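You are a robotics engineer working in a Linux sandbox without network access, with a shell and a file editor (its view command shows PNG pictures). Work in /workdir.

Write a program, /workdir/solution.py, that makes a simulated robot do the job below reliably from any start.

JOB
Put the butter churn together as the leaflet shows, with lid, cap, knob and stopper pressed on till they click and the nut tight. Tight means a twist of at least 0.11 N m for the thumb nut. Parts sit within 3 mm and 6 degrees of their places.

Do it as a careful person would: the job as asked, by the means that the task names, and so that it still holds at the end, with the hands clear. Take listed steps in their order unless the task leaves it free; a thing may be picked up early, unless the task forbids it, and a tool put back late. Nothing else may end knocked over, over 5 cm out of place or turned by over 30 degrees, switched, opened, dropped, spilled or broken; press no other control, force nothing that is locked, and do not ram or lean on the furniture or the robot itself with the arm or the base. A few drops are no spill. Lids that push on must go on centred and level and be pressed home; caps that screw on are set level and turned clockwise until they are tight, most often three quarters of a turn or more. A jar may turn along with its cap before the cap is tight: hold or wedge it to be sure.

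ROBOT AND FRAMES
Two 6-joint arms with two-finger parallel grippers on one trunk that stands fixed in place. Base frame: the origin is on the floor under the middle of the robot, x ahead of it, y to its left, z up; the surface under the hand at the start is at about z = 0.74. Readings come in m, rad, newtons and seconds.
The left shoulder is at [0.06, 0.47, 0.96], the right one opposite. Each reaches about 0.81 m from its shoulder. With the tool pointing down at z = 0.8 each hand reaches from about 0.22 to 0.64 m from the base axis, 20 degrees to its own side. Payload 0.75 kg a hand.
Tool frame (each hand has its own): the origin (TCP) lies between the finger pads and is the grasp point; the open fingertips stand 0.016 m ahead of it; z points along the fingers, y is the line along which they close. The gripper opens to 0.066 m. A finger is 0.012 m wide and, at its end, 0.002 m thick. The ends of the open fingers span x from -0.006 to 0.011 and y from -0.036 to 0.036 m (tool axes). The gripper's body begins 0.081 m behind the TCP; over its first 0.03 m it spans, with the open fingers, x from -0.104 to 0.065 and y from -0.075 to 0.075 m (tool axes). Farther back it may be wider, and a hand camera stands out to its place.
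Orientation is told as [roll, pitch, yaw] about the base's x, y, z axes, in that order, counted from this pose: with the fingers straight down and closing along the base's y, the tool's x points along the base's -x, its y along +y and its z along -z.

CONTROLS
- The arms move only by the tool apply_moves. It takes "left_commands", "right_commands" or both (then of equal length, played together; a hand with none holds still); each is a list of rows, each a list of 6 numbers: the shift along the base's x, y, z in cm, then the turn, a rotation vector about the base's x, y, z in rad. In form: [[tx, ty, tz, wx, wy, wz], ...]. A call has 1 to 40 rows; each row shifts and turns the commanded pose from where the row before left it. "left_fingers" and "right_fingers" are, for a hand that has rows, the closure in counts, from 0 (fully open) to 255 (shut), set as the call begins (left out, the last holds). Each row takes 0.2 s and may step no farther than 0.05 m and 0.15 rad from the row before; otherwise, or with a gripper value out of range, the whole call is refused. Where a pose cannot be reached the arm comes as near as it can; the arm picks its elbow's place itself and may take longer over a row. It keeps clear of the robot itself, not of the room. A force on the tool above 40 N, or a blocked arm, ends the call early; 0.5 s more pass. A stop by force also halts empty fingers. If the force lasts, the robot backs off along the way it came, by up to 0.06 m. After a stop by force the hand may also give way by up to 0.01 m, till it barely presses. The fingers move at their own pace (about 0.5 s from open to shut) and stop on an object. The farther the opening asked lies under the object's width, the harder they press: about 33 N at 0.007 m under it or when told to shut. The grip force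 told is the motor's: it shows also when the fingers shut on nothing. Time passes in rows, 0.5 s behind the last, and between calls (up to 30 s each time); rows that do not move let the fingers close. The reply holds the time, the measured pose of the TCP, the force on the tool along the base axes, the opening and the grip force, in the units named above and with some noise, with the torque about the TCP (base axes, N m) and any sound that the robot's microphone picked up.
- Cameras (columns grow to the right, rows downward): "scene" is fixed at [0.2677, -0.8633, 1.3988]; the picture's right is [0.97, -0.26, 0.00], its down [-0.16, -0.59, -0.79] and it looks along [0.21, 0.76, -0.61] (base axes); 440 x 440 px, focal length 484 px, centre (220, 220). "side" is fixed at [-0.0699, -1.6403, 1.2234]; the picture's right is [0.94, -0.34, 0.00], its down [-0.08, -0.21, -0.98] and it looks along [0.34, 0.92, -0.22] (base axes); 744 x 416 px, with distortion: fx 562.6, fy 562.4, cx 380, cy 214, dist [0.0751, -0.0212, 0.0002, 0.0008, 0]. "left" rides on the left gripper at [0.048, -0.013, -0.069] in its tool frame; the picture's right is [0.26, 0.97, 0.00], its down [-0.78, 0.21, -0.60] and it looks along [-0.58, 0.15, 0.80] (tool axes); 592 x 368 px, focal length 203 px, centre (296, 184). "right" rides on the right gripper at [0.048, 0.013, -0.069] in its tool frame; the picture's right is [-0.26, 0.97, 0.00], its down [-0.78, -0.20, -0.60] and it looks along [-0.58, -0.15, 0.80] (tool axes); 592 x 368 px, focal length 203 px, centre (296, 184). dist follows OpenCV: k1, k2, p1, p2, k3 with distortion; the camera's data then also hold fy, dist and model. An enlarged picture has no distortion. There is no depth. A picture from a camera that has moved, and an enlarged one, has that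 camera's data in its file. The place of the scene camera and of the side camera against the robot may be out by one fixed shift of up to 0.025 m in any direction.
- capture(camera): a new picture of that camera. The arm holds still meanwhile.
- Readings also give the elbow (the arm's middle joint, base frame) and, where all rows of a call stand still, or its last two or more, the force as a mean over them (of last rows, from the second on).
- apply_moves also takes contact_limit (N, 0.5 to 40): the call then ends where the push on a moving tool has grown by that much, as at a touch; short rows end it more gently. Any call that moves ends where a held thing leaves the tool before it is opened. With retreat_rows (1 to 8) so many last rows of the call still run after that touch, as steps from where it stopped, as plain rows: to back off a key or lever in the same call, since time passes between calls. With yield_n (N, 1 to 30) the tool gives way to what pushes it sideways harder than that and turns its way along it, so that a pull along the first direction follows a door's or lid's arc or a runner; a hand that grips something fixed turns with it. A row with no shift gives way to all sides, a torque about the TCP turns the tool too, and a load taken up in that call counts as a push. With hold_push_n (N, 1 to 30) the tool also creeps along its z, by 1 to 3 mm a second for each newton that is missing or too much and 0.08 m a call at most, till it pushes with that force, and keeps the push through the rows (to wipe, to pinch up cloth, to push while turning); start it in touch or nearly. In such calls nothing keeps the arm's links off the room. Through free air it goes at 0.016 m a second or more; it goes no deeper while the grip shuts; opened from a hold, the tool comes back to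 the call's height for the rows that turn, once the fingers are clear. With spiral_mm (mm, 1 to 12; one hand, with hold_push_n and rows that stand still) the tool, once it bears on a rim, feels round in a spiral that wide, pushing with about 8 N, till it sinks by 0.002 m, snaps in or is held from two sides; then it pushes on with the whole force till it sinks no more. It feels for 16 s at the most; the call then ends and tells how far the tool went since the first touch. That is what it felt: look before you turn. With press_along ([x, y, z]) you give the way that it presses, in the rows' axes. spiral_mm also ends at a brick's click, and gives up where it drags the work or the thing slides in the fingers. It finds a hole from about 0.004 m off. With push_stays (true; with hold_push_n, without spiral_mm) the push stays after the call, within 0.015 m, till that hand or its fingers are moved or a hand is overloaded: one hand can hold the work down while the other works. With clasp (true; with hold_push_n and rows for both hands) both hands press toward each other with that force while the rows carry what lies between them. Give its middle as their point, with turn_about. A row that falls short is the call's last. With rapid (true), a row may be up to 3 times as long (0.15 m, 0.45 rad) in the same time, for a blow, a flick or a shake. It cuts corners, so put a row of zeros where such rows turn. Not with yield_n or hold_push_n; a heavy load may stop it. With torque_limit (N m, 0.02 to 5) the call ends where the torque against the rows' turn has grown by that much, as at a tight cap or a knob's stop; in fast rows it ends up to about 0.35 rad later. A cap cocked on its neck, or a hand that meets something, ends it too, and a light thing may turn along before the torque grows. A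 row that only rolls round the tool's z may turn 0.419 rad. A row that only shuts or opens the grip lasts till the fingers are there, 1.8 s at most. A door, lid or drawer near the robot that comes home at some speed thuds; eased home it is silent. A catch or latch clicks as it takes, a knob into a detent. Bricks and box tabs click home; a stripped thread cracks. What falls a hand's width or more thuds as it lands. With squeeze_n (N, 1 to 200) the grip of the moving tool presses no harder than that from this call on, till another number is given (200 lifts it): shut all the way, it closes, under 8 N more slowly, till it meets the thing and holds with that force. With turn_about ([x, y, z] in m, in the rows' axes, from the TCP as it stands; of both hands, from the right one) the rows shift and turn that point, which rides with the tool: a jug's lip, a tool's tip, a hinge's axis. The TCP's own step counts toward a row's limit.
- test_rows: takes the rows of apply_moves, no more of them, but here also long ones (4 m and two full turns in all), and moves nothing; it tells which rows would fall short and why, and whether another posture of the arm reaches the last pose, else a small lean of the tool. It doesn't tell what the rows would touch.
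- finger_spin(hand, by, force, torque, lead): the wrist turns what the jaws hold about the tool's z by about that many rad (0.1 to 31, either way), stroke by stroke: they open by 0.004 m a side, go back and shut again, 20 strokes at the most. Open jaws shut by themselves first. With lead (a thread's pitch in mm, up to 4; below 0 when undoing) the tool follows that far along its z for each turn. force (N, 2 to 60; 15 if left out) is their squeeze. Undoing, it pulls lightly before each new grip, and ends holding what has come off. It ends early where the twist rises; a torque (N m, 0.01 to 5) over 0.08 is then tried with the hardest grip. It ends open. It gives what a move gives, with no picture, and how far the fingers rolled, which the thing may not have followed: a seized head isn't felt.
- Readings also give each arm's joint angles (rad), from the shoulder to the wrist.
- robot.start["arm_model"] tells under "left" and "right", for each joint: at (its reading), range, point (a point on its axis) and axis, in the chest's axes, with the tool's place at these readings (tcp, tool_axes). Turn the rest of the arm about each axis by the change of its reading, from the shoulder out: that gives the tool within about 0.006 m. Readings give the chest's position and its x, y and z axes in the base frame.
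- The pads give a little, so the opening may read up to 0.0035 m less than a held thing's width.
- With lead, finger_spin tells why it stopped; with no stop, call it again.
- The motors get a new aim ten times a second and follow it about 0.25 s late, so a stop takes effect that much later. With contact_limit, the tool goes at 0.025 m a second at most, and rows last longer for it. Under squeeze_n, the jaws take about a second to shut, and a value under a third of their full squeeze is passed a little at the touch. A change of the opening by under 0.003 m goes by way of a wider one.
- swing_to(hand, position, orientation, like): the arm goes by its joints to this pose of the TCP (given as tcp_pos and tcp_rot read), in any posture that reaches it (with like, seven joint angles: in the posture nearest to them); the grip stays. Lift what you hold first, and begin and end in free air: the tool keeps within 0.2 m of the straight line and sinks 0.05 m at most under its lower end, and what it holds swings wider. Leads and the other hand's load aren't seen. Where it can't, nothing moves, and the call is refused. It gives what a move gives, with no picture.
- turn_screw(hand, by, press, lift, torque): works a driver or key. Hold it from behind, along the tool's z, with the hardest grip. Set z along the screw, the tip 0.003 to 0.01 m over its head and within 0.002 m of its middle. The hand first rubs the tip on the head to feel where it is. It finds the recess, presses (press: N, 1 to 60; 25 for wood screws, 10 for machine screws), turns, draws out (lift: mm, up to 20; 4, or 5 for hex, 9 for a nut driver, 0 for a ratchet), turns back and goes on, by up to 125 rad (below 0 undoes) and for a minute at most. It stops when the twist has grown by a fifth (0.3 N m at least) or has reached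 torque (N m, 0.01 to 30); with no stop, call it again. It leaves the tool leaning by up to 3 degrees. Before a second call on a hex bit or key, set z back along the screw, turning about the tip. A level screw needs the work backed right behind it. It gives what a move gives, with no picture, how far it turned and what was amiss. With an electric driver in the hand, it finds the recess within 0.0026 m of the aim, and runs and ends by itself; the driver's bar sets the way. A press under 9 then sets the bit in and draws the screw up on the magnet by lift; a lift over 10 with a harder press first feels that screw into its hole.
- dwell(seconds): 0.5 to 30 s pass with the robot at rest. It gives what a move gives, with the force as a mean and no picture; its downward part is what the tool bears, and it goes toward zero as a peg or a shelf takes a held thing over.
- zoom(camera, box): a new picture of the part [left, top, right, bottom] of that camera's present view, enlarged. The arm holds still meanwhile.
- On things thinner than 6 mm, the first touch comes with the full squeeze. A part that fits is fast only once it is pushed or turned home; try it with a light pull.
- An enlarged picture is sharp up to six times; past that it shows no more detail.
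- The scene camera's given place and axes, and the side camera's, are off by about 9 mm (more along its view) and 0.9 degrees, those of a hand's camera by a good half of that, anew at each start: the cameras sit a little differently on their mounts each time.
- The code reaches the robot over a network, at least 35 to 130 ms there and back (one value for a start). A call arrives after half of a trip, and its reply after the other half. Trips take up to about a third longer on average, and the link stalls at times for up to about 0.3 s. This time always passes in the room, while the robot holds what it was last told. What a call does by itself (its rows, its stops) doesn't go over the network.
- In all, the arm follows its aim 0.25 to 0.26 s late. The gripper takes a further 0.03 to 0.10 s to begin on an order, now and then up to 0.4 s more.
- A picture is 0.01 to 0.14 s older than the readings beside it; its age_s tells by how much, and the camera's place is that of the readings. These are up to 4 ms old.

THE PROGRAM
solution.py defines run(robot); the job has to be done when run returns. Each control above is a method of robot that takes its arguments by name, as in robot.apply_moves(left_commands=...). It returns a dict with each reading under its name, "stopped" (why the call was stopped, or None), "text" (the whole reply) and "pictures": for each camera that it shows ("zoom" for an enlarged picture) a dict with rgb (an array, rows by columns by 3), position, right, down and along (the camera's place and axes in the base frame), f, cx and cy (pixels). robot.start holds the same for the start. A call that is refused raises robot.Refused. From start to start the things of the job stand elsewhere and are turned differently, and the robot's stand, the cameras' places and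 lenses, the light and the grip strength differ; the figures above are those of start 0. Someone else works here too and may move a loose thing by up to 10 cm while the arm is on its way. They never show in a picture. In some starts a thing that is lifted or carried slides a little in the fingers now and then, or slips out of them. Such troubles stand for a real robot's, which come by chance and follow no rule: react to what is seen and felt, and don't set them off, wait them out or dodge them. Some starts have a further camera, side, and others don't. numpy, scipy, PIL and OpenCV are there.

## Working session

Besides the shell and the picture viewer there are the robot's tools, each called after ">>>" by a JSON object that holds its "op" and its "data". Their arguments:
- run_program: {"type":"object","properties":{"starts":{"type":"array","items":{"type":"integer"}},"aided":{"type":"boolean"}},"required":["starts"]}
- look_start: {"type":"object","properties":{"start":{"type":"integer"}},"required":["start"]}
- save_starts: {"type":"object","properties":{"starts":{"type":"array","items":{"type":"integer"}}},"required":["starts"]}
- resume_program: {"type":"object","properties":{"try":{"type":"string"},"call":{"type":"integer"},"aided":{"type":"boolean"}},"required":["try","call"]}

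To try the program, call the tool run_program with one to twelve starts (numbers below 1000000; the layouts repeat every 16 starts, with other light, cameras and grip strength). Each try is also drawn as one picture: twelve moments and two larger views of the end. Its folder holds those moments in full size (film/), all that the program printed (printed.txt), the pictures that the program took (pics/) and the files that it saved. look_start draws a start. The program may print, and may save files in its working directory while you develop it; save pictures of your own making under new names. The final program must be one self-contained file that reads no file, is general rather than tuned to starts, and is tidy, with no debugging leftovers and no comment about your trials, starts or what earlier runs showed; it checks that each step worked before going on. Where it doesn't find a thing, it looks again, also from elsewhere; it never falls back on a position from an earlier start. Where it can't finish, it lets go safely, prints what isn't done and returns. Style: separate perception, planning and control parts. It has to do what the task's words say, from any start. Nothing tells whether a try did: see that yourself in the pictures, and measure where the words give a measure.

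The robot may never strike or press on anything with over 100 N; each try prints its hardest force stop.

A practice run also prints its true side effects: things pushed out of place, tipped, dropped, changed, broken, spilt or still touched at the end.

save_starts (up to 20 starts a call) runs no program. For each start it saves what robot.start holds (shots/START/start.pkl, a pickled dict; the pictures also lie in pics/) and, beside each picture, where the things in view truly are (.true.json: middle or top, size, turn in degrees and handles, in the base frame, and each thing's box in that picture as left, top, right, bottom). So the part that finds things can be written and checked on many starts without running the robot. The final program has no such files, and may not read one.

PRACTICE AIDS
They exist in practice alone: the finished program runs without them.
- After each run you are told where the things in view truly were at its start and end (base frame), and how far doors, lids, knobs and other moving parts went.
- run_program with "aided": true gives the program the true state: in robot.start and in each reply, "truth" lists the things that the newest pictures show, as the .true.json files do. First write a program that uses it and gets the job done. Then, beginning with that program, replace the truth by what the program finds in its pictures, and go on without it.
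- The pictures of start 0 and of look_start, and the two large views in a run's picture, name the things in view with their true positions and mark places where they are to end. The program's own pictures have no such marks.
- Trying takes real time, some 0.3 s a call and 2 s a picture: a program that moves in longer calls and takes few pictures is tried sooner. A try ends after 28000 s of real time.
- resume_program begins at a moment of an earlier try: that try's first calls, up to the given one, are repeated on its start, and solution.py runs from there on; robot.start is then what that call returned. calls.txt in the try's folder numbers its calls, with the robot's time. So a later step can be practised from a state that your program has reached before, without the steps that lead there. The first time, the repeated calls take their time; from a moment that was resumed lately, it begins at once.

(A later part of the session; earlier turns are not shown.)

>>> {"op": "run_program", "data": {"starts": [1,6,13,14,15,29,31,17], "aided": true}}

```text
start 1: the program ran to its end; ended at 61 s after 43 calls; force stops 2, the hardest at 40 N; side effects: churn base is still touched; picture: runs/043_start1/film.png
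truly, at the start (base frame, m): churn jar middle [0.62, -0.094, 0.805], turned -51.0 degrees; churn paddle middle [0.465, -0.033, 0.814], turned 102.0 degrees; small gear middle [0.471, -0.328, 0.753], turned 141.0 degrees; crank wheel middle [0.661, -0.487, 0.771], turned -104.0 degrees; churn lid middle [0.44, 0.326, 0.777], turned 58.0 degrees; shaft cap middle [0.607, -0.574, 0.754], turned 29.0 degrees; thumb nut middle [0.42, -0.29, 0.751], turned -47.0 degrees; crank knob middle [0.658, -0.207, 0.756], turned 104.0 degrees; filler stopper middle [0.642, -0.347, 0.759], turned 122.0 degrees; parts board middle [0.536, 0.21, 0.753], turned -92.0 degrees
truly, at the end (base frame, m): churn jar middle [0.587, -0.112, 0.818], turned -51.0 degrees; churn paddle middle [0.465, -0.033, 0.814], turned 102.0 degrees; small gear middle [0.471, -0.328, 0.753], turned 141.0 degrees; crank wheel middle [0.661, -0.487, 0.771], turned -104.0 degrees; churn lid middle [0.44, 0.326, 0.777], turned 58.0 degrees; shaft cap middle [0.607, -0.574, 0.754], turned 29.0 degrees; thumb nut middle [0.42, -0.29, 0.751], turned -47.0 degrees; crank knob middle [0.658, -0.207, 0.756], turned 104.0 degrees; filler stopper middle [0.642, -0.347, 0.759], turned 122.0 degrees; leaflet middle [0.813, -0.051, 0.873], turned -91.0 degrees; parts board middle [0.536, 0.21, 0.753], turned -92.0 degrees; parts board middle [0.555, -0.455, 0.744], turned -93.0 degrees; red tape gun middle [0.441, 0.777, 0.769], turned 10.0 degrees

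start 6: the program ran to its end; ended at 55 s after 43 calls; force stops 3, the hardest at 40 N; side effects: churn base is still touched; picture: runs/043_start6/film.png
truly, at the start (base frame, m): churn jar middle [0.572, -0.01, 0.805], turned -92.0 degrees; churn paddle middle [0.587, 0.163, 0.822], turned -116.0 degrees; small gear middle [0.462, 0.017, 0.745], turned 86.0 degrees; crank wheel middle [0.537, -0.386, 0.771], turned -161.0 degrees; churn lid middle [0.512, 0.284, 0.777], turned 75.0 degrees; shaft cap middle [0.368, -0.457, 0.746], turned -175.0 degrees; thumb nut middle [0.541, -0.165, 0.754], turned 0.0 degrees; crank knob middle [0.504, -0.128, 0.756], turned 160.0 degrees; filler stopper middle [0.622, -0.417, 0.759], turned -58.0 degrees; parts board middle [0.572, -0.287, 0.744], turned -90.0 degrees; parts board middle [0.56, 0.298, 0.753], turned -90.0 degrees
truly, at the end (base frame, m): churn jar middle [0.54, -0.042, 0.816], turned -97.0 degrees; churn paddle middle [0.587, 0.163, 0.822], turned -116.0 degrees; small gear middle [0.462, 0.017, 0.745], turned 86.0 degrees; crank wheel middle [0.537, -0.386, 0.771], turned -161.0 degrees; churn lid middle [0.512, 0.284, 0.777], turned 75.0 degrees; shaft cap middle [0.368, -0.457, 0.746], turned -175.0 degrees; thumb nut middle [0.541, -0.165, 0.754], turned 0.0 degrees; crank knob middle [0.504, -0.128, 0.756], turned 160.0 degrees; filler stopper middle [0.622, -0.417, 0.759], turned -58.0 degrees; parts board middle [0.572, -0.287, 0.744], turned -90.0 degrees; leaflet middle [0.822, 0.018, 0.873], turned -90.0 degrees; parts board middle [0.56, 0.298, 0.753], turned -90.0 degrees

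start 13: the program ran to its end; ended at 53 s after 42 calls; force stops 2, the hardest at 40 N; side effects: churn base is still touched; picture: runs/043_start13/film.png
truly, at the start (base frame, m): churn jar middle [0.517, 0.015, 0.805], turned -95.0 degrees; churn paddle middle [0.618, 0.369, 0.822], turned 123.0 degrees; small gear middle [0.439, -0.256, 0.753], turned 36.0 degrees; crank wheel middle [0.452, -0.473, 0.771], turned -33.0 degrees; churn lid middle [0.475, 0.239, 0.777], turned 83.0 degrees; shaft cap middle [0.529, -0.081, 0.746], turned -43.0 degrees; thumb nut middle [0.58, -0.419, 0.754], turned -176.0 degrees; crank knob middle [0.423, -0.119, 0.756], turned 2.0 degrees; filler stopper middle [0.687, -0.209, 0.759], turned 23.0 degrees; parts board middle [0.555, 0.296, 0.753], turned -86.0 degrees
truly, at the end (base frame, m): churn jar middle [0.494, 0.036, 0.816], turned -95.0 degrees; churn paddle middle [0.618, 0.369, 0.822], turned 123.0 degrees; small gear middle [0.439, -0.256, 0.753], turned 36.0 degrees; crank wheel middle [0.452, -0.473, 0.771], turned -33.0 degrees; churn lid middle [0.475, 0.239, 0.777], turned 83.0 degrees; shaft cap middle [0.529, -0.081, 0.746], turned -43.0 degrees; thumb nut middle [0.58, -0.419, 0.754], turned -176.0 degrees; crank knob middle [0.423, -0.119, 0.756], turned 2.0 degrees; filler stopper middle [0.687, -0.209, 0.759], turned 23.0 degrees; parts board middle [0.555, 0.296, 0.753], turned -86.0 degrees; leaflet middle [0.826, -0.02, 0.873], turned -89.0 degrees; parts board middle [0.572, -0.337, 0.744], turned -90.0 degrees

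start 14: the program ran to its end; ended at 55 s after 40 calls; force stops 2, the hardest at 40 N; side effects: churn base is still touched; picture: runs/043_start14/film.png
truly, at the start (base frame, m): churn jar middle [0.587, 0.033, 0.805], turned -116.0 degrees; churn paddle middle [0.436, 0.137, 0.814], turned 115.0 degrees; small gear middle [0.466, -0.046, 0.745], turned -100.0 degrees; crank wheel middle [0.508, -0.397, 0.769], turned 3.0 degrees; churn lid middle [0.414, 0.425, 0.777], turned -89.0 degrees; shaft cap middle [0.639, -0.147, 0.754], turned 75.0 degrees; thumb nut middle [0.513, -0.152, 0.754], turned 10.0 degrees; crank knob middle [0.595, -0.105, 0.764], turned 34.0 degrees; filler stopper middle [0.621, -0.314, 0.759], turned -110.0 degrees; parts board middle [0.572, -0.237, 0.744], turned -90.0 degrees; parts board middle [0.545, 0.395, 0.753], turned -87.0 degrees
truly, at the end (base frame, m): churn jar middle [0.548, 0.065, 0.811], turned -121.0 degrees; churn paddle middle [0.436, 0.137, 0.814], turned 115.0 degrees; small gear middle [0.466, -0.046, 0.745], turned -100.0 degrees; crank wheel middle [0.508, -0.397, 0.769], turned 3.0 degrees; churn lid middle [0.414, 0.425, 0.777], turned -89.0 degrees; shaft cap middle [0.639, -0.147, 0.754], turned 75.0 degrees; thumb nut middle [0.513, -0.152, 0.754], turned 10.0 degrees; crank knob middle [0.595, -0.105, 0.764], turned 34.0 degrees; filler stopper middle [0.621, -0.314, 0.759], turned -110.0 degrees; leaflet middle [0.822, 0.068, 0.873], turned -90.0 degrees; parts board middle [0.545, 0.395, 0.753], turned -87.0 degrees; parts board middle [0.572, -0.237, 0.744], turned -90.0 degrees; checked cloth middle [0.387, -0.745, 0.754]

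start 15: the program ran to its end; ended at 53 s after 42 calls; force stops 2, the hardest at 40 N; side effects: churn base is still touched; picture: runs/043_start15/film.png
truly, at the start (base frame, m): churn jar middle [0.622, 0.053, 0.805], turned -4.0 degrees; churn paddle middle [0.486, 0.102, 0.814], turned -89.0 degrees; small gear middle [0.415, -0.082, 0.751], turned -159.0 degrees; crank wheel middle [0.589, -0.339, 0.771], turned 152.0 degrees; churn lid middle [0.541, 0.465, 0.777], turned -119.0 degrees; shaft cap middle [0.471, -0.218, 0.754], turned -38.0 degrees; thumb nut middle [0.498, -0.375, 0.754], turned 17.0 degrees; crank knob middle [0.599, -0.165, 0.764], turned 171.0 degrees; filler stopper middle [0.416, -0.38, 0.759], turned 54.0 degrees; parts board middle [0.554, -0.24, 0.744], turned -94.0 degrees
truly, at the end (base frame, m): churn jar middle [0.566, 0.08, 0.806], turned -20.0 degrees; churn paddle middle [0.39, 0.181, 0.767], turned -149.0 degrees; small gear middle [0.415, -0.082, 0.751], turned -159.0 degrees; crank wheel middle [0.589, -0.339, 0.771], turned 152.0 degrees; churn lid middle [0.541, 0.465, 0.777], turned -119.0 degrees; shaft cap middle [0.471, -0.218, 0.754], turned -38.0 degrees; thumb nut middle [0.498, -0.375, 0.754], turned 17.0 degrees; crank knob middle [0.599, -0.165, 0.764], turned 171.0 degrees; filler stopper middle [0.416, -0.38, 0.759], turned 54.0 degrees; leaflet middle [0.831, 0.078, 0.873], turned -90.0 degrees; parts board middle [0.531, 0.419, 0.753], turned -71.0 degrees; parts board middle [0.554, -0.24, 0.744], turned -94.0 degrees; checked cloth middle [0.387, -0.745, 0.754]

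start 29: the program ran to its end; ended at 54 s after 42 calls; force stops 4, the hardest at 46 N; side effects: churn base is still touched; picture: runs/043_start29/film.png
truly, at the start (base frame, m): churn jar middle [0.517, 0.014, 0.805], turned -95.0 degrees; churn paddle middle [0.618, 0.369, 0.822], turned 123.0 degrees; small gear middle [0.439, -0.256, 0.753], turned 36.0 degrees; crank wheel middle [0.452, -0.473, 0.771], turned -33.0 degrees; churn lid middle [0.475, 0.239, 0.777], turned 83.0 degrees; shaft cap middle [0.529, -0.081, 0.746], turned -43.0 degrees; thumb nut middle [0.58, -0.419, 0.754], turned -176.0 degrees; crank knob middle [0.423, -0.119, 0.756], turned 2.0 degrees; filler stopper middle [0.687, -0.209, 0.759], turned 23.0 degrees; parts board middle [0.572, -0.337, 0.744], turned -90.0 degrees
truly, at the end (base frame, m): churn jar middle [0.508, 0.035, 0.811], turned -97.0 degrees; churn paddle middle [0.618, 0.369, 0.822], turned 123.0 degrees; small gear middle [0.439, -0.256, 0.753], turned 36.0 degrees; crank wheel middle [0.452, -0.473, 0.771], turned -33.0 degrees; churn lid middle [0.475, 0.239, 0.777], turned 83.0 degrees; shaft cap middle [0.529, -0.081, 0.746], turned -43.0 degrees; thumb nut middle [0.58, -0.419, 0.754], turned -176.0 degrees; crank knob middle [0.423, -0.119, 0.756], turned 2.0 degrees; filler stopper middle [0.687, -0.209, 0.759], turned 23.0 degrees; parts board middle [0.555, 0.296, 0.753], turned -86.0 degrees; leaflet middle [0.826, -0.02, 0.873], turned -89.0 degrees; parts board middle [0.572, -0.337, 0.744], turned -90.0 degrees

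start 31: the program ran to its end; ended at 61 s after 42 calls; force stops 3, the hardest at 40 N; side effects: churn base is still touched; churn base does not stay where it was left; picture: runs/043_start31/film.png
truly, at the start (base frame, m): churn jar middle [0.622, 0.053, 0.805], turned -4.0 degrees; churn paddle middle [0.486, 0.102, 0.814], turned -89.0 degrees; small gear middle [0.415, -0.082, 0.751], turned -159.0 degrees; crank wheel middle [0.589, -0.339, 0.771], turned 152.0 degrees; churn lid middle [0.541, 0.466, 0.777], turned -119.0 degrees; shaft cap middle [0.471, -0.217, 0.754], turned -38.0 degrees; thumb nut middle [0.499, -0.374, 0.754], turned 17.0 degrees; crank knob middle [0.599, -0.165, 0.764], turned 171.0 degrees; filler stopper middle [0.416, -0.379, 0.759], turned 54.0 degrees; parts board middle [0.554, -0.24, 0.744], turned -94.0 degrees
truly, at the end (base frame, m): churn jar middle [0.64, 0.084, 0.81], turned 7.0 degrees; churn paddle middle [0.486, 0.102, 0.814], turned -89.0 degrees; small gear middle [0.415, -0.082, 0.751], turned -159.0 degrees; crank wheel middle [0.589, -0.339, 0.771], turned 152.0 degrees; churn lid middle [0.541, 0.466, 0.777], turned -119.0 degrees; shaft cap middle [0.471, -0.217, 0.754], turned -38.0 degrees; thumb nut middle [0.499, -0.374, 0.754], turned 17.0 degrees; crank knob middle [0.599, -0.165, 0.764], turned 171.0 degrees; filler stopper middle [0.416, -0.379, 0.759], turned 54.0 degrees; leaflet middle [0.831, 0.078, 0.873], turned -90.0 degrees; parts board middle [0.531, 0.42, 0.753], turned -71.0 degrees; parts board middle [0.554, -0.24, 0.744], turned -94.0 degrees; checked cloth middle [0.387, -0.745, 0.754]

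start 17: the program ran to its end; ended at 59 s after 43 calls; force stops 2, the hardest at 40 N; side effects: churn base is still touched; picture: runs/043_start17/film.png
truly, at the start (base frame, m): churn jar middle [0.62, -0.094, 0.805], turned -51.0 degrees; churn paddle middle [0.465, -0.034, 0.814], turned 102.0 degrees; small gear middle [0.471, -0.328, 0.753], turned 141.0 degrees; crank wheel middle [0.661, -0.487, 0.771], turned -104.0 degrees; churn lid middle [0.44, 0.326, 0.777], turned 58.0 degrees; shaft cap middle [0.607, -0.575, 0.754], turned 28.0 degrees; thumb nut middle [0.42, -0.29, 0.751], turned -47.0 degrees; crank knob middle [0.657, -0.208, 0.756], turned 104.0 degrees; filler stopper middle [0.642, -0.347, 0.759], turned 122.0 degrees; parts board middle [0.555, -0.455, 0.744], turned -93.0 degrees; parts board middle [0.537, 0.21, 0.753], turned -92.0 degrees
truly, at the end (base frame, m): churn jar middle [0.59, -0.114, 0.818], turned -55.0 degrees; churn paddle middle [0.465, -0.034, 0.814], turned 102.0 degrees; small gear middle [0.471, -0.328, 0.753], turned 141.0 degrees; crank wheel middle [0.661, -0.487, 0.771], turned -104.0 degrees; churn lid middle [0.44, 0.326, 0.777], turned 58.0 degrees; shaft cap middle [0.607, -0.575, 0.754], turned 28.0 degrees; thumb nut middle [0.42, -0.29, 0.751], turned -47.0 degrees; crank knob middle [0.657, -0.208, 0.756], turned 104.0 degrees; filler stopper middle [0.642, -0.347, 0.759], turned 122.0 degrees; leaflet middle [0.813, -0.051, 0.873], turned -91.0 degrees; parts board middle [0.537, 0.21, 0.753], turned -92.0 degrees; parts board middle [0.555, -0.455, 0.744], turned -93.0 degrees; red tape gun middle [0.441, 0.777, 0.769], turned 10.0 degrees
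```

```bash
cd /workdir; for s in 1 6 13 14 15 29 31 17; do echo "== $s"; grep "c-q" runs/043_start$s/log.txt | cut -c1-170; done
```

```text
== 1
[34 44s] gripped  c-q [-0.013  0.004 -0.005] q [0.86  0.953 0.845] sl 43 Fr 0 Fz 7 tau [-3.9 -2.1] jar [ 0.619 -0.097  0.741]
[35 45s] elbow    c-q [-0.086 -0.012 -0.01 ] q [0.863 0.916 0.88 ] sl 39 Fr 2 Fz -14 tau [8.3 4.1] jar [ 0.62  -0.094  0.75 ]
[36 47s] up       c-q [-0.125 -0.011 -0.009] q [0.862 0.902 0.931] sl 37 Fr 21 Fz -20 tau [13.   4.6] jar [ 0.611 -0.098  0.75 ]
[37 48s] up STOP  c-q [0. 0. 0.] q [0.862 0.908 0.937] sl 38 Fr -14 Fz -4 tau [0.9 2. ] jar [ 0.608 -0.1    0.748]
[38 49s] up       c-q [-0.114  0.006  0.   ] q [0.859 0.867 0.985] sl 34 Fr 32 Fz -20 tau [14.4  4.4] jar [ 0.607 -0.098  0.761]
[39 50s] up STOP  c-q [0. 0. 0.] q [0.86  0.863 1.012] sl 33 Fr 5 Fz 0 tau [ 0.5 -0.3] jar [ 0.601 -0.102  0.76 ]
[40 52s] dn       c-q [ 0.002 -0.011 -0.002] q [0.86  0.863 0.983] sl 33 Fr -25 Fz -6 tau [0.7 2.8] jar [ 0.608 -0.097  0.762]
[41 54s] in       c-q [0.075 0.01  0.012] q [0.798 1.103 0.709] sl 61 Fr 10 Fz 28 tau [-14.3  -8.8] jar [ 0.611 -0.095  0.736]
[42 58s] both     c-q [0.01  0.008 0.02 ] q [0.727 1.225 0.661] sl 78 Fr 22 Fz 5 tau [-0.9 -3.7] jar [ 0.595 -0.106  0.739]
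[43 61s] both     c-q [0.004 0.007 0.013] q [0.655 1.345 0.628] sl 97 Fr 17 Fz 4 tau [-0.6 -3.2] jar [ 0.579 -0.125  0.741]
== 6
[34 38s] gripped  c-q [-0.011 -0.001 -0.005] q [0.858 0.992 0.711] sl 47 Fr -3 Fz 6 tau [-3.6 -1.6] jar [ 0.569 -0.014  0.741]
[35 40s] elbow    c-q [-0.089 -0.002 -0.013] q [0.86  0.953 0.743] sl 43 Fr 7 Fz -14 tau [8.4 3.6] jar [ 0.571 -0.01   0.752]
[36 41s] up STOP  c-q [0. 0. 0.] q [0.858 0.953 0.79 ] sl 43 Fr -3 Fz -3 tau [1.6 1.2] jar [ 0.559 -0.016  0.747]
[37 43s] up       c-q [-0.117  0.005 -0.004] q [0.858 0.913 0.841] sl 39 Fr 27 Fz -21 tau [14.2  4.5] jar [ 0.557 -0.015  0.757]
[38 44s] up STOP  c-q [0. 0. 0.] q [0.857 0.913 0.853] sl 39 Fr -6 Fz -4 tau [2.  1.7] jar [ 0.554 -0.017  0.756]
[39 46s] up       c-q [-0.116  0.014 -0.003] q [0.856 0.863 0.904] sl 33 Fr 29 Fz -19 tau [14.   4.4] jar [ 0.555 -0.015  0.772]
[40 46s] dn STOP  c-q [0. 0. 0.] q [0.855 0.877 0.906] sl 35 Fr -24 Fz -7 tau [1.4 3.2] jar [ 0.551 -0.018  0.766]
[41 49s] in       c-q [0.051 0.012 0.004] q [0.798 1.115 0.63 ] sl 63 Fr 9 Fz 18 tau [-9.4 -6.2] jar [ 0.553 -0.016  0.74 ]
[42 52s] both     c-q [-0.007  0.005  0.014] q [0.719 1.242 0.581] sl 81 Fr 21 Fz -2 tau [ 2.4 -2. ] jar [ 0.542 -0.033  0.746]
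[43 55s] both     c-q [-0.013  0.011  0.005] q [0.647 1.355 0.55 ] sl 99 Fr 20 Fz -3 tau [ 3.2 -1.6] jar [ 0.53  -0.053  0.75 ]
== 13
[33 37s] gripped  c-q [-0.024  0.017 -0.017] q [0.88  0.865 1.137] sl 34 Fr -5 Fz 5 tau [-3.3 -1.2] jar [0.519 0.02  0.738]
[34 38s] elbow    c-q [-0.091 -0.016 -0.002] q [0.886 0.834 1.168] sl 31 Fr 5 Fz -15 tau [9.1 4.3] jar [0.52  0.02  0.744]
[35 40s] up       c-q [-0.129 -0.007 -0.005] q [0.885 0.812 1.222] sl 29 Fr 22 Fz -18 tau [12.6  4.6] jar [0.514 0.026 0.748]
[36 41s] up STOP  c-q [0. 0. 0.] q [0.882 0.82  1.227] sl 29 Fr 6 Fz -1 tau [ 1. -0.] jar [0.512 0.029 0.747]
[37 42s] up       c-q [-0.12   0.014 -0.008] q [0.886 0.771 1.285] sl 25 Fr 34 Fz -18 tau [14.1  4.4] jar [0.511 0.032 0.758]
[38 43s] up STOP  c-q [0. 0. 0.] q [0.885 0.774 1.288] sl 25 Fr 5 Fz 0 tau [ 0.6 -0.1] jar [0.51  0.033 0.758]
[39 44s] dn       c-q [ 0.001 -0.009 -0.002] q [0.886 0.772 1.261] sl 25 Fr -12 Fz -3 tau [0.3 1.3] jar [0.516 0.027 0.76 ]
[40 47s] in       c-q [ 0.087 -0.003  0.012] q [0.81  1.027 0.988] sl 52 Fr 9 Fz 34 tau [-18.1 -10.7] jar [0.524 0.025 0.734]
[41 50s] both     c-q [0.011 0.017 0.011] q [0.751 1.128 0.949] sl 65 Fr 24 Fz 7 tau [-1.8 -4.3] jar [0.512 0.033 0.737]
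[42 53s] both     c-q [0.009 0.01  0.016] q [0.676 1.254 0.904] sl 83 Fr 21 Fz 6 tau [-1.  -3.8] jar [0.492 0.043 0.741]
== 14
[31 37s] gripped  c-q [-0.011 -0.006 -0.003] q [0.876 0.966 0.7  ] sl 44 Fr -5 Fz 6 tau [-3.7 -1.4] jar [0.582 0.037 0.737]
[32 39s] elbow    c-q [-0.087 -0.015 -0.009] q [0.879 0.932 0.732] sl 41 Fr 2 Fz -14 tau [8.1 4. ] jar [0.585 0.037 0.745]
[33 40s] up       c-q [-0.125 -0.017 -0.004] q [0.878 0.921 0.78 ] sl 39 Fr 21 Fz -21 tau [13.3  4.7] jar [0.577 0.042 0.745]
[34 42s] up STOP  c-q [0. 0. 0.] q [0.878 0.909 0.824] sl 38 Fr 4 Fz -1 tau [0.8 0. ] jar [0.571 0.049 0.745]
[35 44s] up STOP  c-q [0. 0. 0.] q [0.877 0.878 0.864] sl 35 Fr 0 Fz -2 tau [1.4 0.7] jar [0.572 0.051 0.754]
[36 46s] up       c-q [-0.117  0.01  -0.008] q [0.877 0.832 0.921] sl 30 Fr 33 Fz -19 tau [14.5  4.4] jar [0.57  0.051 0.766]
[37 46s] dn STOP  c-q [0. 0. 0.] q [0.876 0.851 0.917] sl 32 Fr -27 Fz -7 tau [1.1 3.3] jar [0.567 0.056 0.759]
[38 49s] in       c-q [0.06  0.009 0.006] q [0.809 1.092 0.639] sl 60 Fr 1 Fz 19 tau [-10.4  -5.5] jar [0.575 0.056 0.737]
[39 52s] both     c-q [-0.01   0.017  0.006] q [0.743 1.205 0.6  ] sl 75 Fr 23 Fz -1 tau [ 2.  -2.3] jar [0.557 0.062 0.741]
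[40 55s] both     c-q [-0.016  0.019  0.003] q [0.671 1.322 0.563] sl 94 Fr 24 Fz -2 tau [ 3.  -2.2] jar [0.538 0.073 0.744]
== 15
[33 37s] gripped  c-q [-0.007 -0.011  0.001] q [0.877 0.998 0.567] sl 48 Fr -17 Fz 2 tau [-2.3  0.9] jar [0.61  0.054 0.74 ]
[34 39s] elbow    c-q [-0.083 -0.015 -0.013] q [0.877 0.964 0.601] sl 44 Fr 2 Fz -14 tau [7.9 3.9] jar [0.613 0.053 0.749]
[35 40s] up       c-q [-0.122 -0.014 -0.009] q [0.876 0.951 0.649] sl 43 Fr 25 Fz -20 tau [13.   3.9] jar [0.608 0.06  0.75 ]
[36 41s] up STOP  c-q [0. 0. 0.] q [0.875 0.958 0.655] sl 43 Fr -13 Fz -3 tau [1. 2.] jar [0.604 0.062 0.746]
[37 42s] up       c-q [-0.118  0.03  -0.013] q [0.875 0.892 0.714] sl 36 Fr 31 Fz -19 tau [13.4  3.8] jar [0.61  0.06  0.766]
[38 43s] up STOP  c-q [0. 0. 0.] q [0.875 0.897 0.722] sl 37 Fr -11 Fz -3 tau [0.6 1.4] jar [0.607 0.063 0.763]
[39 44s] dn       c-q [ 0.001  0.008 -0.005] q [0.875 0.877 0.694] sl 35 Fr -5 Fz -1 tau [-0.   0.5] jar [0.618 0.055 0.774]
[40 47s] in       c-q [0.065 0.007 0.033] q [0.823 1.14  0.396] sl 66 Fr 20 Fz 18 tau [-8.7 -7.3] jar [0.618 0.058 0.741]
[41 50s] both     c-q [-0.004  0.01   0.018] q [0.755 1.257 0.371] sl 83 Fr 22 Fz 0 tau [ 1.1 -2.9] jar [0.594 0.066 0.741]
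[42 53s] both     c-q [-0.012  0.004  0.016] q [0.685 1.382 0.333] sl 104 Fr 22 Fz -4 tau [ 3.1 -2. ] jar [0.57  0.077 0.741]
== 29
[33 40s] gripped  c-q [-0.025  0.006 -0.006] q [0.88  0.875 1.131] sl 35 Fr 6 Fz 6 tau [-2.9 -2.1] jar [0.519 0.02  0.739]
[34 42s] elbow    c-q [-0.092  0.009 -0.019] q [0.886 0.822 1.176] sl 29 Fr -1 Fz -14 tau [7.6 4.1] jar [0.523 0.018 0.752]
[35 43s] up       c-q [-0.13   0.001 -0.01 ] q [0.885 0.817 1.219] sl 29 Fr 20 Fz -18 tau [12.3  4.5] jar [0.515 0.027 0.751]
[36 44s] up STOP  c-q [0. 0. 0.] q [0.882 0.832 1.221] sl 30 Fr -24 Fz -7 tau [1.4 3.1] jar [0.511 0.03  0.747]
[37 46s] up       c-q [-0.119  0.026 -0.007] q [0.886 0.772 1.279] sl 25 Fr 35 Fz -18 tau [14.5  4.5] jar [0.514 0.03  0.763]
[38 48s] up       c-q [-0.158 -0.     0.007] q [0.886 0.786 1.317] sl 26 Fr 31 Fz -8 tau [8.2 1.5] jar [0.502 0.041 0.756]
[39 49s] dn       c-q [-0.102  0.028 -0.023] q [0.907 0.781 1.32 ] sl 26 Fr -25 Fz 5 tau [-5.7 -0.7] jar [0.5   0.045 0.745]
[40 51s] in STOP  c-q [0. 0. 0.] q [0.875 0.893 1.15 ] sl 36 Fr -3 Fz -0 tau [-0.1  0.3] jar [0.519 0.039 0.734]
[41 53s] both STOP c-q [0. 0. 0.] q [0.872 0.897 1.149] sl 37 Fr -17 Fz -3 tau [0.4 2. ] jar [0.519 0.039 0.734]
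[42 54s] both STOP c-q [0. 0. 0.] q [0.866 0.91  1.139] sl 38 Fr -13 Fz -2 tau [0.1 1.4] jar [0.518 0.039 0.734]
== 31
[33 42s] gripped  c-q [-0.022  0.009 -0.004] q [0.9   0.956 0.598] sl 43 Fr -3 Fz 4 tau [-2.3 -0.8] jar [0.614 0.053 0.741]
[34 45s] elbow    c-q [-0.091  0.015 -0.025] q [0.905 0.894 0.647] sl 36 Fr -2 Fz -13 tau [6.9 3.9] jar [0.621 0.051 0.756]
[35 46s] up STOP  c-q [0. 0. 0.] q [0.904 0.912 0.656] sl 38 Fr 3 Fz -1 tau [1.  0.2] jar [0.614 0.057 0.748]
[36 48s] up       c-q [-0.118  0.03  -0.018] q [0.904 0.847 0.721] sl 32 Fr 23 Fz -20 tau [13.1  4.6] jar [0.619 0.055 0.767]
[37 48s] up STOP  c-q [0. 0. 0.] q [0.904 0.852 0.728] sl 32 Fr -10 Fz -3 tau [1.1 1.5] jar [0.615 0.058 0.764]
[38 50s] up STOP  c-q [0. 0. 0.] q [0.901 0.786 0.78 ] sl 26 Fr -3 Fz -2 tau [0.6 0.6] jar [0.621 0.052 0.788]
[39 52s] dn       c-q [ 0.001 -0.004 -0.003] q [0.901 0.778 0.749] sl 26 Fr 4 Fz 2 tau [-0.6 -0.7] jar [0.63  0.047 0.795]
[40 54s] in       c-q [0.038 0.017 0.009] q [0.875 1.02  0.477] sl 51 Fr 19 Fz 13 tau [-6.2 -5.5] jar [0.624 0.045 0.746]
[41 57s] both     c-q [-0.021  0.     0.006] q [0.796 1.156 0.44 ] sl 68 Fr 22 Fz -2 tau [ 2.5 -1.8] jar [0.604 0.057 0.749]
[42 60s] both     c-q [-0.02   0.003 -0.003] q [0.718 1.273 0.409] sl 86 Fr 22 Fz -3 tau [ 3.  -1.9] jar [0.587 0.069 0.757]
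== 17
[34 42s] gripped  c-q [-0.011 -0.003 -0.007] q [0.858 0.963 0.847] sl 44 Fr -0 Fz 5 tau [-2.8 -1.4] jar [ 0.618 -0.1    0.74 ]
[35 44s] elbow    c-q [-0.085 -0.001 -0.018] q [0.86  0.913 0.891] sl 39 Fr -2 Fz -13 tau [7.1 3.9] jar [ 0.621 -0.096  0.754]
[36 46s] up       c-q [-0.121 -0.009 -0.005] q [0.857 0.909 0.93 ] sl 38 Fr 39 Fz -16 tau [12.7  2.5] jar [ 0.613 -0.1    0.754]
[37 47s] up STOP  c-q [0. 0. 0.] q [0.858 0.92  0.942] sl 39 Fr 7 Fz -1 tau [ 1.1 -0.1] jar [ 0.606 -0.103  0.748]
[38 48s] up       c-q [-0.113  0.006  0.   ] q [0.855 0.879 0.99 ] sl 35 Fr 35 Fz -20 tau [14.9  4.2] jar [ 0.605 -0.102  0.761]
[39 49s] up STOP  c-q [0. 0. 0.] q [0.856 0.876 0.993] sl 35 Fr 0 Fz -3 tau [1.9 1. ] jar [ 0.605 -0.102  0.761]
[40 50s] dn       c-q [-0.001 -0.002 -0.014] q [0.859 0.866 0.975] sl 34 Fr -15 Fz -3 tau [0.2 1.6] jar [ 0.612 -0.098  0.765]
[41 53s] in       c-q [0.075 0.015 0.012] q [0.794 1.111 0.689] sl 62 Fr 17 Fz 28 tau [-13.7  -9.5] jar [ 0.617 -0.095  0.741]
[42 56s] both     c-q [0.018 0.007 0.013] q [0.715 1.239 0.649] sl 80 Fr 21 Fz 7 tau [-2.1 -4.3] jar [ 0.599 -0.109  0.746]
[43 59s] both     c-q [0.009 0.014 0.001] q [0.647 1.351 0.621] sl 98 Fr 17 Fz 6 tau [-1.8 -3.9] jar [ 0.583 -0.127  0.747]
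```

```bash
cd /workdir; grep -v "truth\|scout\|closer" runs/040_start4/log.txt | sed -n '/===== paddle/,$p' | cut -c1-190 | head -70
```

```text
[76 111s] ===== paddle
[80 120s] sight paddle 0.72 0.88 n323 [589.3  25.  739.8] tilt 4.2 yaw 41.3 v10
[84 134s] sight paddle 0.69 0.89 n316 [606.3  26.3 741.6] tilt 1.6 yaw 42.2 v11
[86 138s] sight paddle 0.71 0.92 n271 [601.6  23.6 740.7] tilt 0.4 yaw 42.5 v12
[86 138s]   miss [ 8.09  0.27 -4.16] 1.3
[88 140s] sight paddle 0.72 0.95 n266 [602.2  23.5 740.9] tilt 0.1 yaw 42.6 v13
[88 140s]   miss [ 0.95 -0.37 -1.5 ] 1.0
[90 143s] sight paddle 0.72 0.95 n270 [602.7  23.5 740.5] tilt 0.1 yaw 42.4 v14
[90 143s]   miss [ 3.98 -0.28 -1.91] 0.7
[92 145s] sight paddle 0.72 0.94 n266 [602.5  23.3 740.8] tilt 0.0 yaw 42.4 v15
[92 145s]   miss [ 0.93 -0.54 -1.11] 0.2
[94 148s]   gripped 0.0085 33.0 [-99.9   0.4  88.1] tilt 124.8 yaw -16.0 [ 0.79  0.93  1.01 -0.6   0.29 -2.43]
[96 150s]   load 0.57 0.91 [-98.5   1.5  88.3] tilt 124.9 yaw -15.7 0.0085 v16
[99 167s] sight jar 0.09 0.75 n245 [260.6  -8.8 738.1] tilt 5.6 yaw 15.3 v17
[99 167s] SETBACK the jar is not where it was 
[104 181s] churn jar 0.72 m0.60 [297.4  -8.8 743. ] tilt 3.2 yaw 1.0 err[14 -4  3] T0
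[107 192s] sight jar 0.10 0.67 n316 [292.  -10.2 744. ] tilt 0.7 yaw 15.2 v18
[107 192s] SETBACK the jar is not where it was 
[112 205s] churn jar 0.72 m0.61 [297.5  -7.6 743. ] tilt 3.2 yaw 0.4 err[14 -3  3] T0
[115 216s] sight jar 0.12 0.75 n346 [308.6  -2.  742.3] tilt 1.3 yaw 15.2 v19
[115 216s] SETBACK the jar is not where it was 
[120 229s] churn jar 0.73 m0.62 [297.5  -7.9 743. ] tilt 3.2 yaw 1.0 err[14 -3  3] T0
[123 241s] sight jar 0.09 0.50 n282 [293.6 -14.1 738.9] tilt 1.3 yaw 15.2 v20
[123 241s] SETBACK the jar is not where it was 
[128 254s] churn jar 0.73 m0.62 [297.5  -7.8 743. ] tilt 3.2 yaw 1.0 err[14 -3  3] T0
[131 266s] sight jar 0.13 0.75 n349 [308.3  -1.3 742.1] tilt 1.3 yaw 15.2 v21
[131 266s] SETBACK the jar is not where it was 
[136 280s] churn jar 0.73 m0.61 [297.5  -8.  743. ] tilt 3.2 yaw 1.0 err[14 -3  3] T0
[139 291s] sight jar 0.18 0.64 n292 [268.  -24.2 741.8] tilt 3.0 yaw 15.2 v22
[139 291s] SETBACK the jar is not where it was 
[144 304s] churn jar 0.72 m0.60 [297.4  -8.1 743. ] tilt 3.2 yaw 0.4 err[14 -3  3] T0
[147 316s] sight jar 0.13 0.75 n295 [310.6  -8.6 750.1] tilt 1.7 yaw 15.2 v23
[147 316s] SETBACK the jar is not where it was 
[152 325s]   load 0.50 0.58 [-110.1    1.6  106.7] tilt 125.6 yaw -12.0 0.0051 v25
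[154 329s]   lower 5.0 [ 1.    0.13 19.42] [1.7 1.2 4.5]
[155 331s]   lower 5.0 [ 1.24  0.07 13.62] [ 1.2 -0.7  3.8]
[156 333s]   lower 5.0 [ 0.65 -0.04  7.12] [-0.6 -1.1  4.4]
[157 334s]   lower 5.0 [ 0.82 -0.99  4.02] [-0.2 -0.1  9.5]
[158 336s]   lower 5.0 [ 2.24 -0.89  3.58] [ 1.4  0.8 13.7]
[162 345s] END ['jar'] cpu 23
```

```bash
cd /workdir; grep  "SETBACK\|=====" runs/040_start10/log.txt | cut -c1-150; sed -n '/===== nut/,$p' runs/040_start10/log.txt | grep -v "truth \(jar\|paddle\|gear\|cap\|knob\|stopper\|gun\|leaflet\)\|scout\|closer" | cut -c1-170 | head -90; for s in 2 8 9 11; do echo == $s; grep "SETBACK" runs/040_start$s/log.txt | cut -c1-150; done
```

```text
[55 80s] ===== jar
[70 109s] SETBACK stopped in row 6 (left hand): the force on the tool passed its limit at 40 N (the readings are from after the stop); the commanded p
[74 117s] SETBACK stopped in row 7 (left hand): the force on the tool passed its limit at 40 N (the readings are from after the stop); the commanded p
[78 125s] SETBACK stopped in row 7 (left hand): the force on the tool passed its limit at 40 N (the readings are from after the stop); the commanded p
[82 132s] SETBACK stopped in row 4 (left hand): the force on the tool passed its limit at 40 N (the readings are from after the stop); the commanded p
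[94 162s] ===== paddle
[131 228s] ===== lid
[184 320s] ===== gear
[238 406s] ===== cap
[314 503s] ===== wheel
[356 571s] ===== nut
[428 703s] SETBACK the nut has shifted 
[439 726s] SETBACK the nut is not where it was 
[450 742s] SETBACK the nut is not where it was 
[461 758s] SETBACK the nut is not where it was 
[472 773s] SETBACK the nut is not where it was 
[483 789s] SETBACK the nut is not where it was 
[494 805s] SETBACK the nut is not where it was 
[356 571s] ===== nut
[359 579s] sight nut 0.76 0.86 n188 [ 576.9 -217.7  749.3] tilt 0.9 yaw 0.1 v116
[365 584s] sight nut 0.67 0.98 n188 [ 577.9 -218.3  748.9] tilt 0.8 yaw 0.1 v118
[367 587s] sight nut 0.65 0.99 n189 [ 578.2 -218.7  748.9] tilt 0.7 yaw 0.1 v119
[367 587s]   miss [ 2.51 -0.49 -1.75] 1.7
[369 590s] sight nut 0.65 0.99 n189 [ 578.2 -218.2  749. ] tilt 0.6 yaw 0.1 v120
[369 590s]   miss [ 1.17 -2.25  2.05] 0.8
[371 592s] sight nut 0.65 0.98 n188 [ 578.1 -218.1  749.1] tilt 0.6 yaw 0.1 v121
[371 592s]   miss [ 0.89 -1.2   2.37] 0.6
[373 595s] sight nut 0.64 1.00 n188 [ 577.9 -218.6  748.7] tilt 0.6 yaw 0.1 v122
[373 595s]   miss [-0.49  1.11 -2.34] 1.1
[375 597s] sight nut 0.66 0.98 n188 [ 578.1 -218.5  748.6] tilt 0.8 yaw 0.1 v123
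[375 597s]   miss [ 1.23 -0.86  2.44] 1.4
[377 600s] sight nut 0.68 1.00 n189 [ 578.  -218.3  749. ] tilt 0.2 yaw 0.1 v124
[377 600s]   miss [ 1.47 -0.12  2.04] 0.1
[379 604s]   gripped 0.0259 32.7 [-1.5  0.1 18. ] tilt 179.9 yaw 135.7 [0.43 1.05 0.84 0.07 1.25 1.19]
[381 606s]   load 0.71 1.00 [-2.1 -0.3 17.8] tilt 178.9 yaw 135.7 0.0259 v125
[383 617s] sight lid 0.72 0.72 n544 [278.6  -9.9 862.3] tilt 1.5 yaw 177.9 v126
[384 617s] sight lid 0.71 0.75 n532 [276.  -10.2 860.6] tilt 0.1 yaw 178.0 v127
[385 617s]   INSPECT wheel 0.66 0.87 n523 [ 0.1 -0.2 -0.1] tilt 0.7 yaw 117.7 v128
[385 617s]    truth wheel [0.246, -0.019, 0.902] -60.0 tilt 0 [0.879, 0.925]
[386 617s]   load 0.72 0.79 [-3.9  0.  17.5] tilt 179.5 yaw 135.7 0.0246 v129
[388 623s] track lid 0.80 0.72 n362 [275.7  -8.6 860.9] tilt 0.1 yaw 178.1 v130
[388 623s]   miss [ 1.66  0.51 -2.44] 0.3
[390 626s] track lid 0.80 0.70 n368 [275.6  -8.5 861. ] tilt 0.1 yaw 178.1 v131
[390 626s]   miss [-0.06 -0.38 -2.58] 0.2
[392 628s] track lid 0.81 0.69 n360 [275.6  -8.7 860.8] tilt 0.1 yaw 178.1 v132
[392 628s]   miss [ 0.08 -0.76  2.15] 0.1
[393 628s]   load 0.76 0.73 [-3.8 -0.  17.4] tilt 179.6 yaw 135.7 0.0246 v133
[394 630s]   lower 6.4 [-0.66  0.28  1.39] [0.3 3.3 9. ]
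[395 632s]   lower 3.4 [-0.56  0.28  1.39] [1.1 5.  9.7]
[396 632s]   load 0.76 0.74 [-3.9  0.1 17.6] tilt 178.7 yaw 135.8 0.0249 v134
[397 632s] track lid 0.80 0.69 n355 [275.8  -8.7 861. ] tilt 0.2 yaw 177.9 v135
[397 632s]   REL nut [-0.4 -0.2  8.3] tilt 1.1 yaw -0.4
[397 632s]    truth nut [0.238, -0.006, 0.923] 174.0 tilt 0 [0.917, 0.929]
[399 634s] track lid 0.80 0.68 n381 [275.3  -8.4 861. ] tilt 0.1 yaw 178.2 v136
[399 634s]   miss [ 0.19 -1.14 -4.44] 0.2
[401 637s] track lid 0.80 0.69 n364 [275.7  -8.6 861.2] tilt 0.1 yaw 178.3 v137
[401 637s]   miss [-0.05  0.76 -0.43] 0.3
[402 637s]   load 0.78 0.74 [-3.8 -0.  17.5] tilt 179.2 yaw 135.8 0.0249 v138
[403 640s]   lower 8.0 [-1.08  0.65  1.1 ] [-0.6 -4.3  4.4]
[404 642s]   lower 3.1 [-0.88  0.85  1.  ] [ 3.5  7.9 12.7]
[405 642s]   load 0.78 0.74 [-3.6  0.2 17.4] tilt 178.0 yaw 135.9 0.0249 v139
[406 642s] track lid 0.80 0.79 n354 [275.7  -8.6 861. ] tilt 0.3 yaw 178.2 v140
[406 642s]   REL nut [-0.2 -0.3  8.2] tilt 1.0 yaw -1.3
[406 642s]    truth nut [0.238, -0.006, 0.923] 173.0 tilt 0 [0.917, 0.929]
[409 662s]   stroke False 2.838342758929812 0.00360277778060207 7.4
[414 679s] sight lid 0.51 0.85 n500 [276.7  -0.9 861.1] tilt 1.3 yaw -179.6 v141
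[416 683s] sight lid 0.53 0.92 n433 [277.    0.2 860.5] tilt 0.1 yaw -179.5 v142
[418 686s] sight lid 0.53 0.88 n417 [276.8  -0.6 859.7] tilt 0.8 yaw -179.2 v143
[418 686s]   miss [ 2.74 -0.33 -1.47] 0.9
[420 689s] sight lid 0.55 0.93 n415 [277.   -0.7 859.5] tilt 0.3 yaw -179.2 v144
[420 689s]   miss [ 1.37 -0.02  0.27] 0.9
[424 694s] track nut 0.22 0.80 n189 [240.3  -4.8 911.1] tilt 3.0 yaw 177.8 v145
[428 703s] SETBACK the nut has shifted 
[428 703s]    truth wheel [0.244, -0.019, 0.902] -64.0 tilt 0 [0.879, 0.925]
[428 703s]    truth lid [0.276, -0.005, 0.892] -178.0 tilt 0 [0.863, 0.921]
[428 703s]    truth nut [0.259, -0.012, 0.908] -58.0 tilt 60 [0.89, 0.926]
[428 703s]    truth base [0.38, -0.264, 0.444] -90.0 tilt 0 [0.39, 0.499]
[436 726s] sight lid 0.79 0.77 n409 [274.4  -8.8 861.4] tilt 0.7 yaw 178.4 v146
[437 726s] sight lid 0.78 0.69 n408 [275.8  -8.5 862. ] tilt 0.1 yaw 178.3 v147
[438 726s]   INSPECT wheel 0.62 0.94 n436 [ 0.4 -0.6 -1. ] tilt 1.0 yaw 113.7 v148
[438 726s]    truth wheel [0.244, -0.019, 0.902] -64.0 tilt 0 [0.879, 0.925]
[439 726s]   INSPECT nut 0.24 0.79 n188 [2.7 4.3 6.2] tilt 2.5 yaw -0.0 v149
[439 726s]    truth nut [0.259, -0.012, 0.908] -58.0 tilt 60 [0.89, 0.926]
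[439 726s] SETBACK the nut is not where it was 
[439 726s]    truth wheel [0.244, -0.019, 0.902] -64.0 tilt 0 [0.879, 0.925]
[439 726s]    truth lid [0.276, -0.005, 0.892] -178.0 tilt 0 [0.863, 0.921]
[439 726s]    truth nut [0.259, -0.012, 0.908] -58.0 tilt 60 [0.89, 0.926]
[439 726s]    truth base [0.38, -0.264, 0.444] -90.0 tilt 0 [0.39, 0.499]
[444 736s] churn lid 0.33 m0.27 [277.5  -5.  867.7] tilt 6.7 yaw -175.0 err[ 2 -3  4] T0
[447 742s] sight lid 0.79 0.78 n354 [275.7  -8.  862. ] tilt 0.1 yaw 178.3 v150
[448 742s] sight lid 0.79 0.77 n364 [275.7  -7.9 862. ] tilt 0.0 yaw 178.3 v151
[449 742s]   INSPECT wheel 0.62 0.96 n447 [ 0.3 -0.5 -1.4] tilt 0.9 yaw 113.8 v152
[449 742s]    truth wheel [0.244, -0.019, 0.902] -64.0 tilt 0 [0.879, 0.925]
[450 742s]   INSPECT nut 0.19 0.97 n186 [-0.9 -1.5  1.4] tilt 5.7 yaw -0.1 v153
[450 742s]    truth nut [0.259, -0.012, 0.908] -58.0 tilt 60 [0.89, 0.926]
[450 742s] SETBACK the nut is not where it was 
[450 742s]    truth wheel [0.244, -0.019, 0.902] -64.0 tilt 0 [0.879, 0.925]
[450 742s]    truth lid [0.276, -0.005, 0.892] -178.0 tilt 0 [0.863, 0.921]
[450 742s]    truth nut [0.259, -0.012, 0.908] -58.0 tilt 60 [0.89, 0.926]
[450 742s]    truth base [0.38, -0.264, 0.444] -90.0 tilt 0 [0.39, 0.499]
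[455 752s] churn lid 0.48 m0.40 [277.   -4.9 862.4] tilt 0.4 yaw 178.5 err[ 1  0 -1] T0
[458 758s] sight lid 0.76 0.76 n356 [275.7  -8.3 862. ] tilt 0.1 yaw 178.1 v154
[459 758s] sight lid 0.78 0.81 n343 [275.6  -8.2 861.9] tilt 0.1 yaw 178.1 v155
[460 758s]   INSPECT wheel 0.61 0.78 n442 [ 0.2 -0.5 -1.2] tilt 0.8 yaw 113.9 v156
[460 758s]    truth wheel [0.244, -0.019, 0.902] -64.0 tilt 0 [0.879, 0.925]
[461 758s]   INSPECT nut 0.21 0.86 n188 [4.4 2.3 6.8] tilt 1.6 yaw -0.0 v157
[461 758s]    truth nut [0.259, -0.012, 0.908] -58.0 tilt 60 [0.89, 0.926]
[461 758s] SETBACK the nut is not where it was 
== 2
== 8
[311 461s] SETBACK the wheel is not where it was 
== 9
[94 143s] SETBACK the jar is not where it was 
[112 170s] SETBACK stopped in row 5 (left hand): the force on the tool passed its limit at 40 N (the readings are from after the stop); the commanded 
[117 188s] SETBACK the jar is not in the hand 
[226 365s] SETBACK the left hand does not come to its place 
== 11
```

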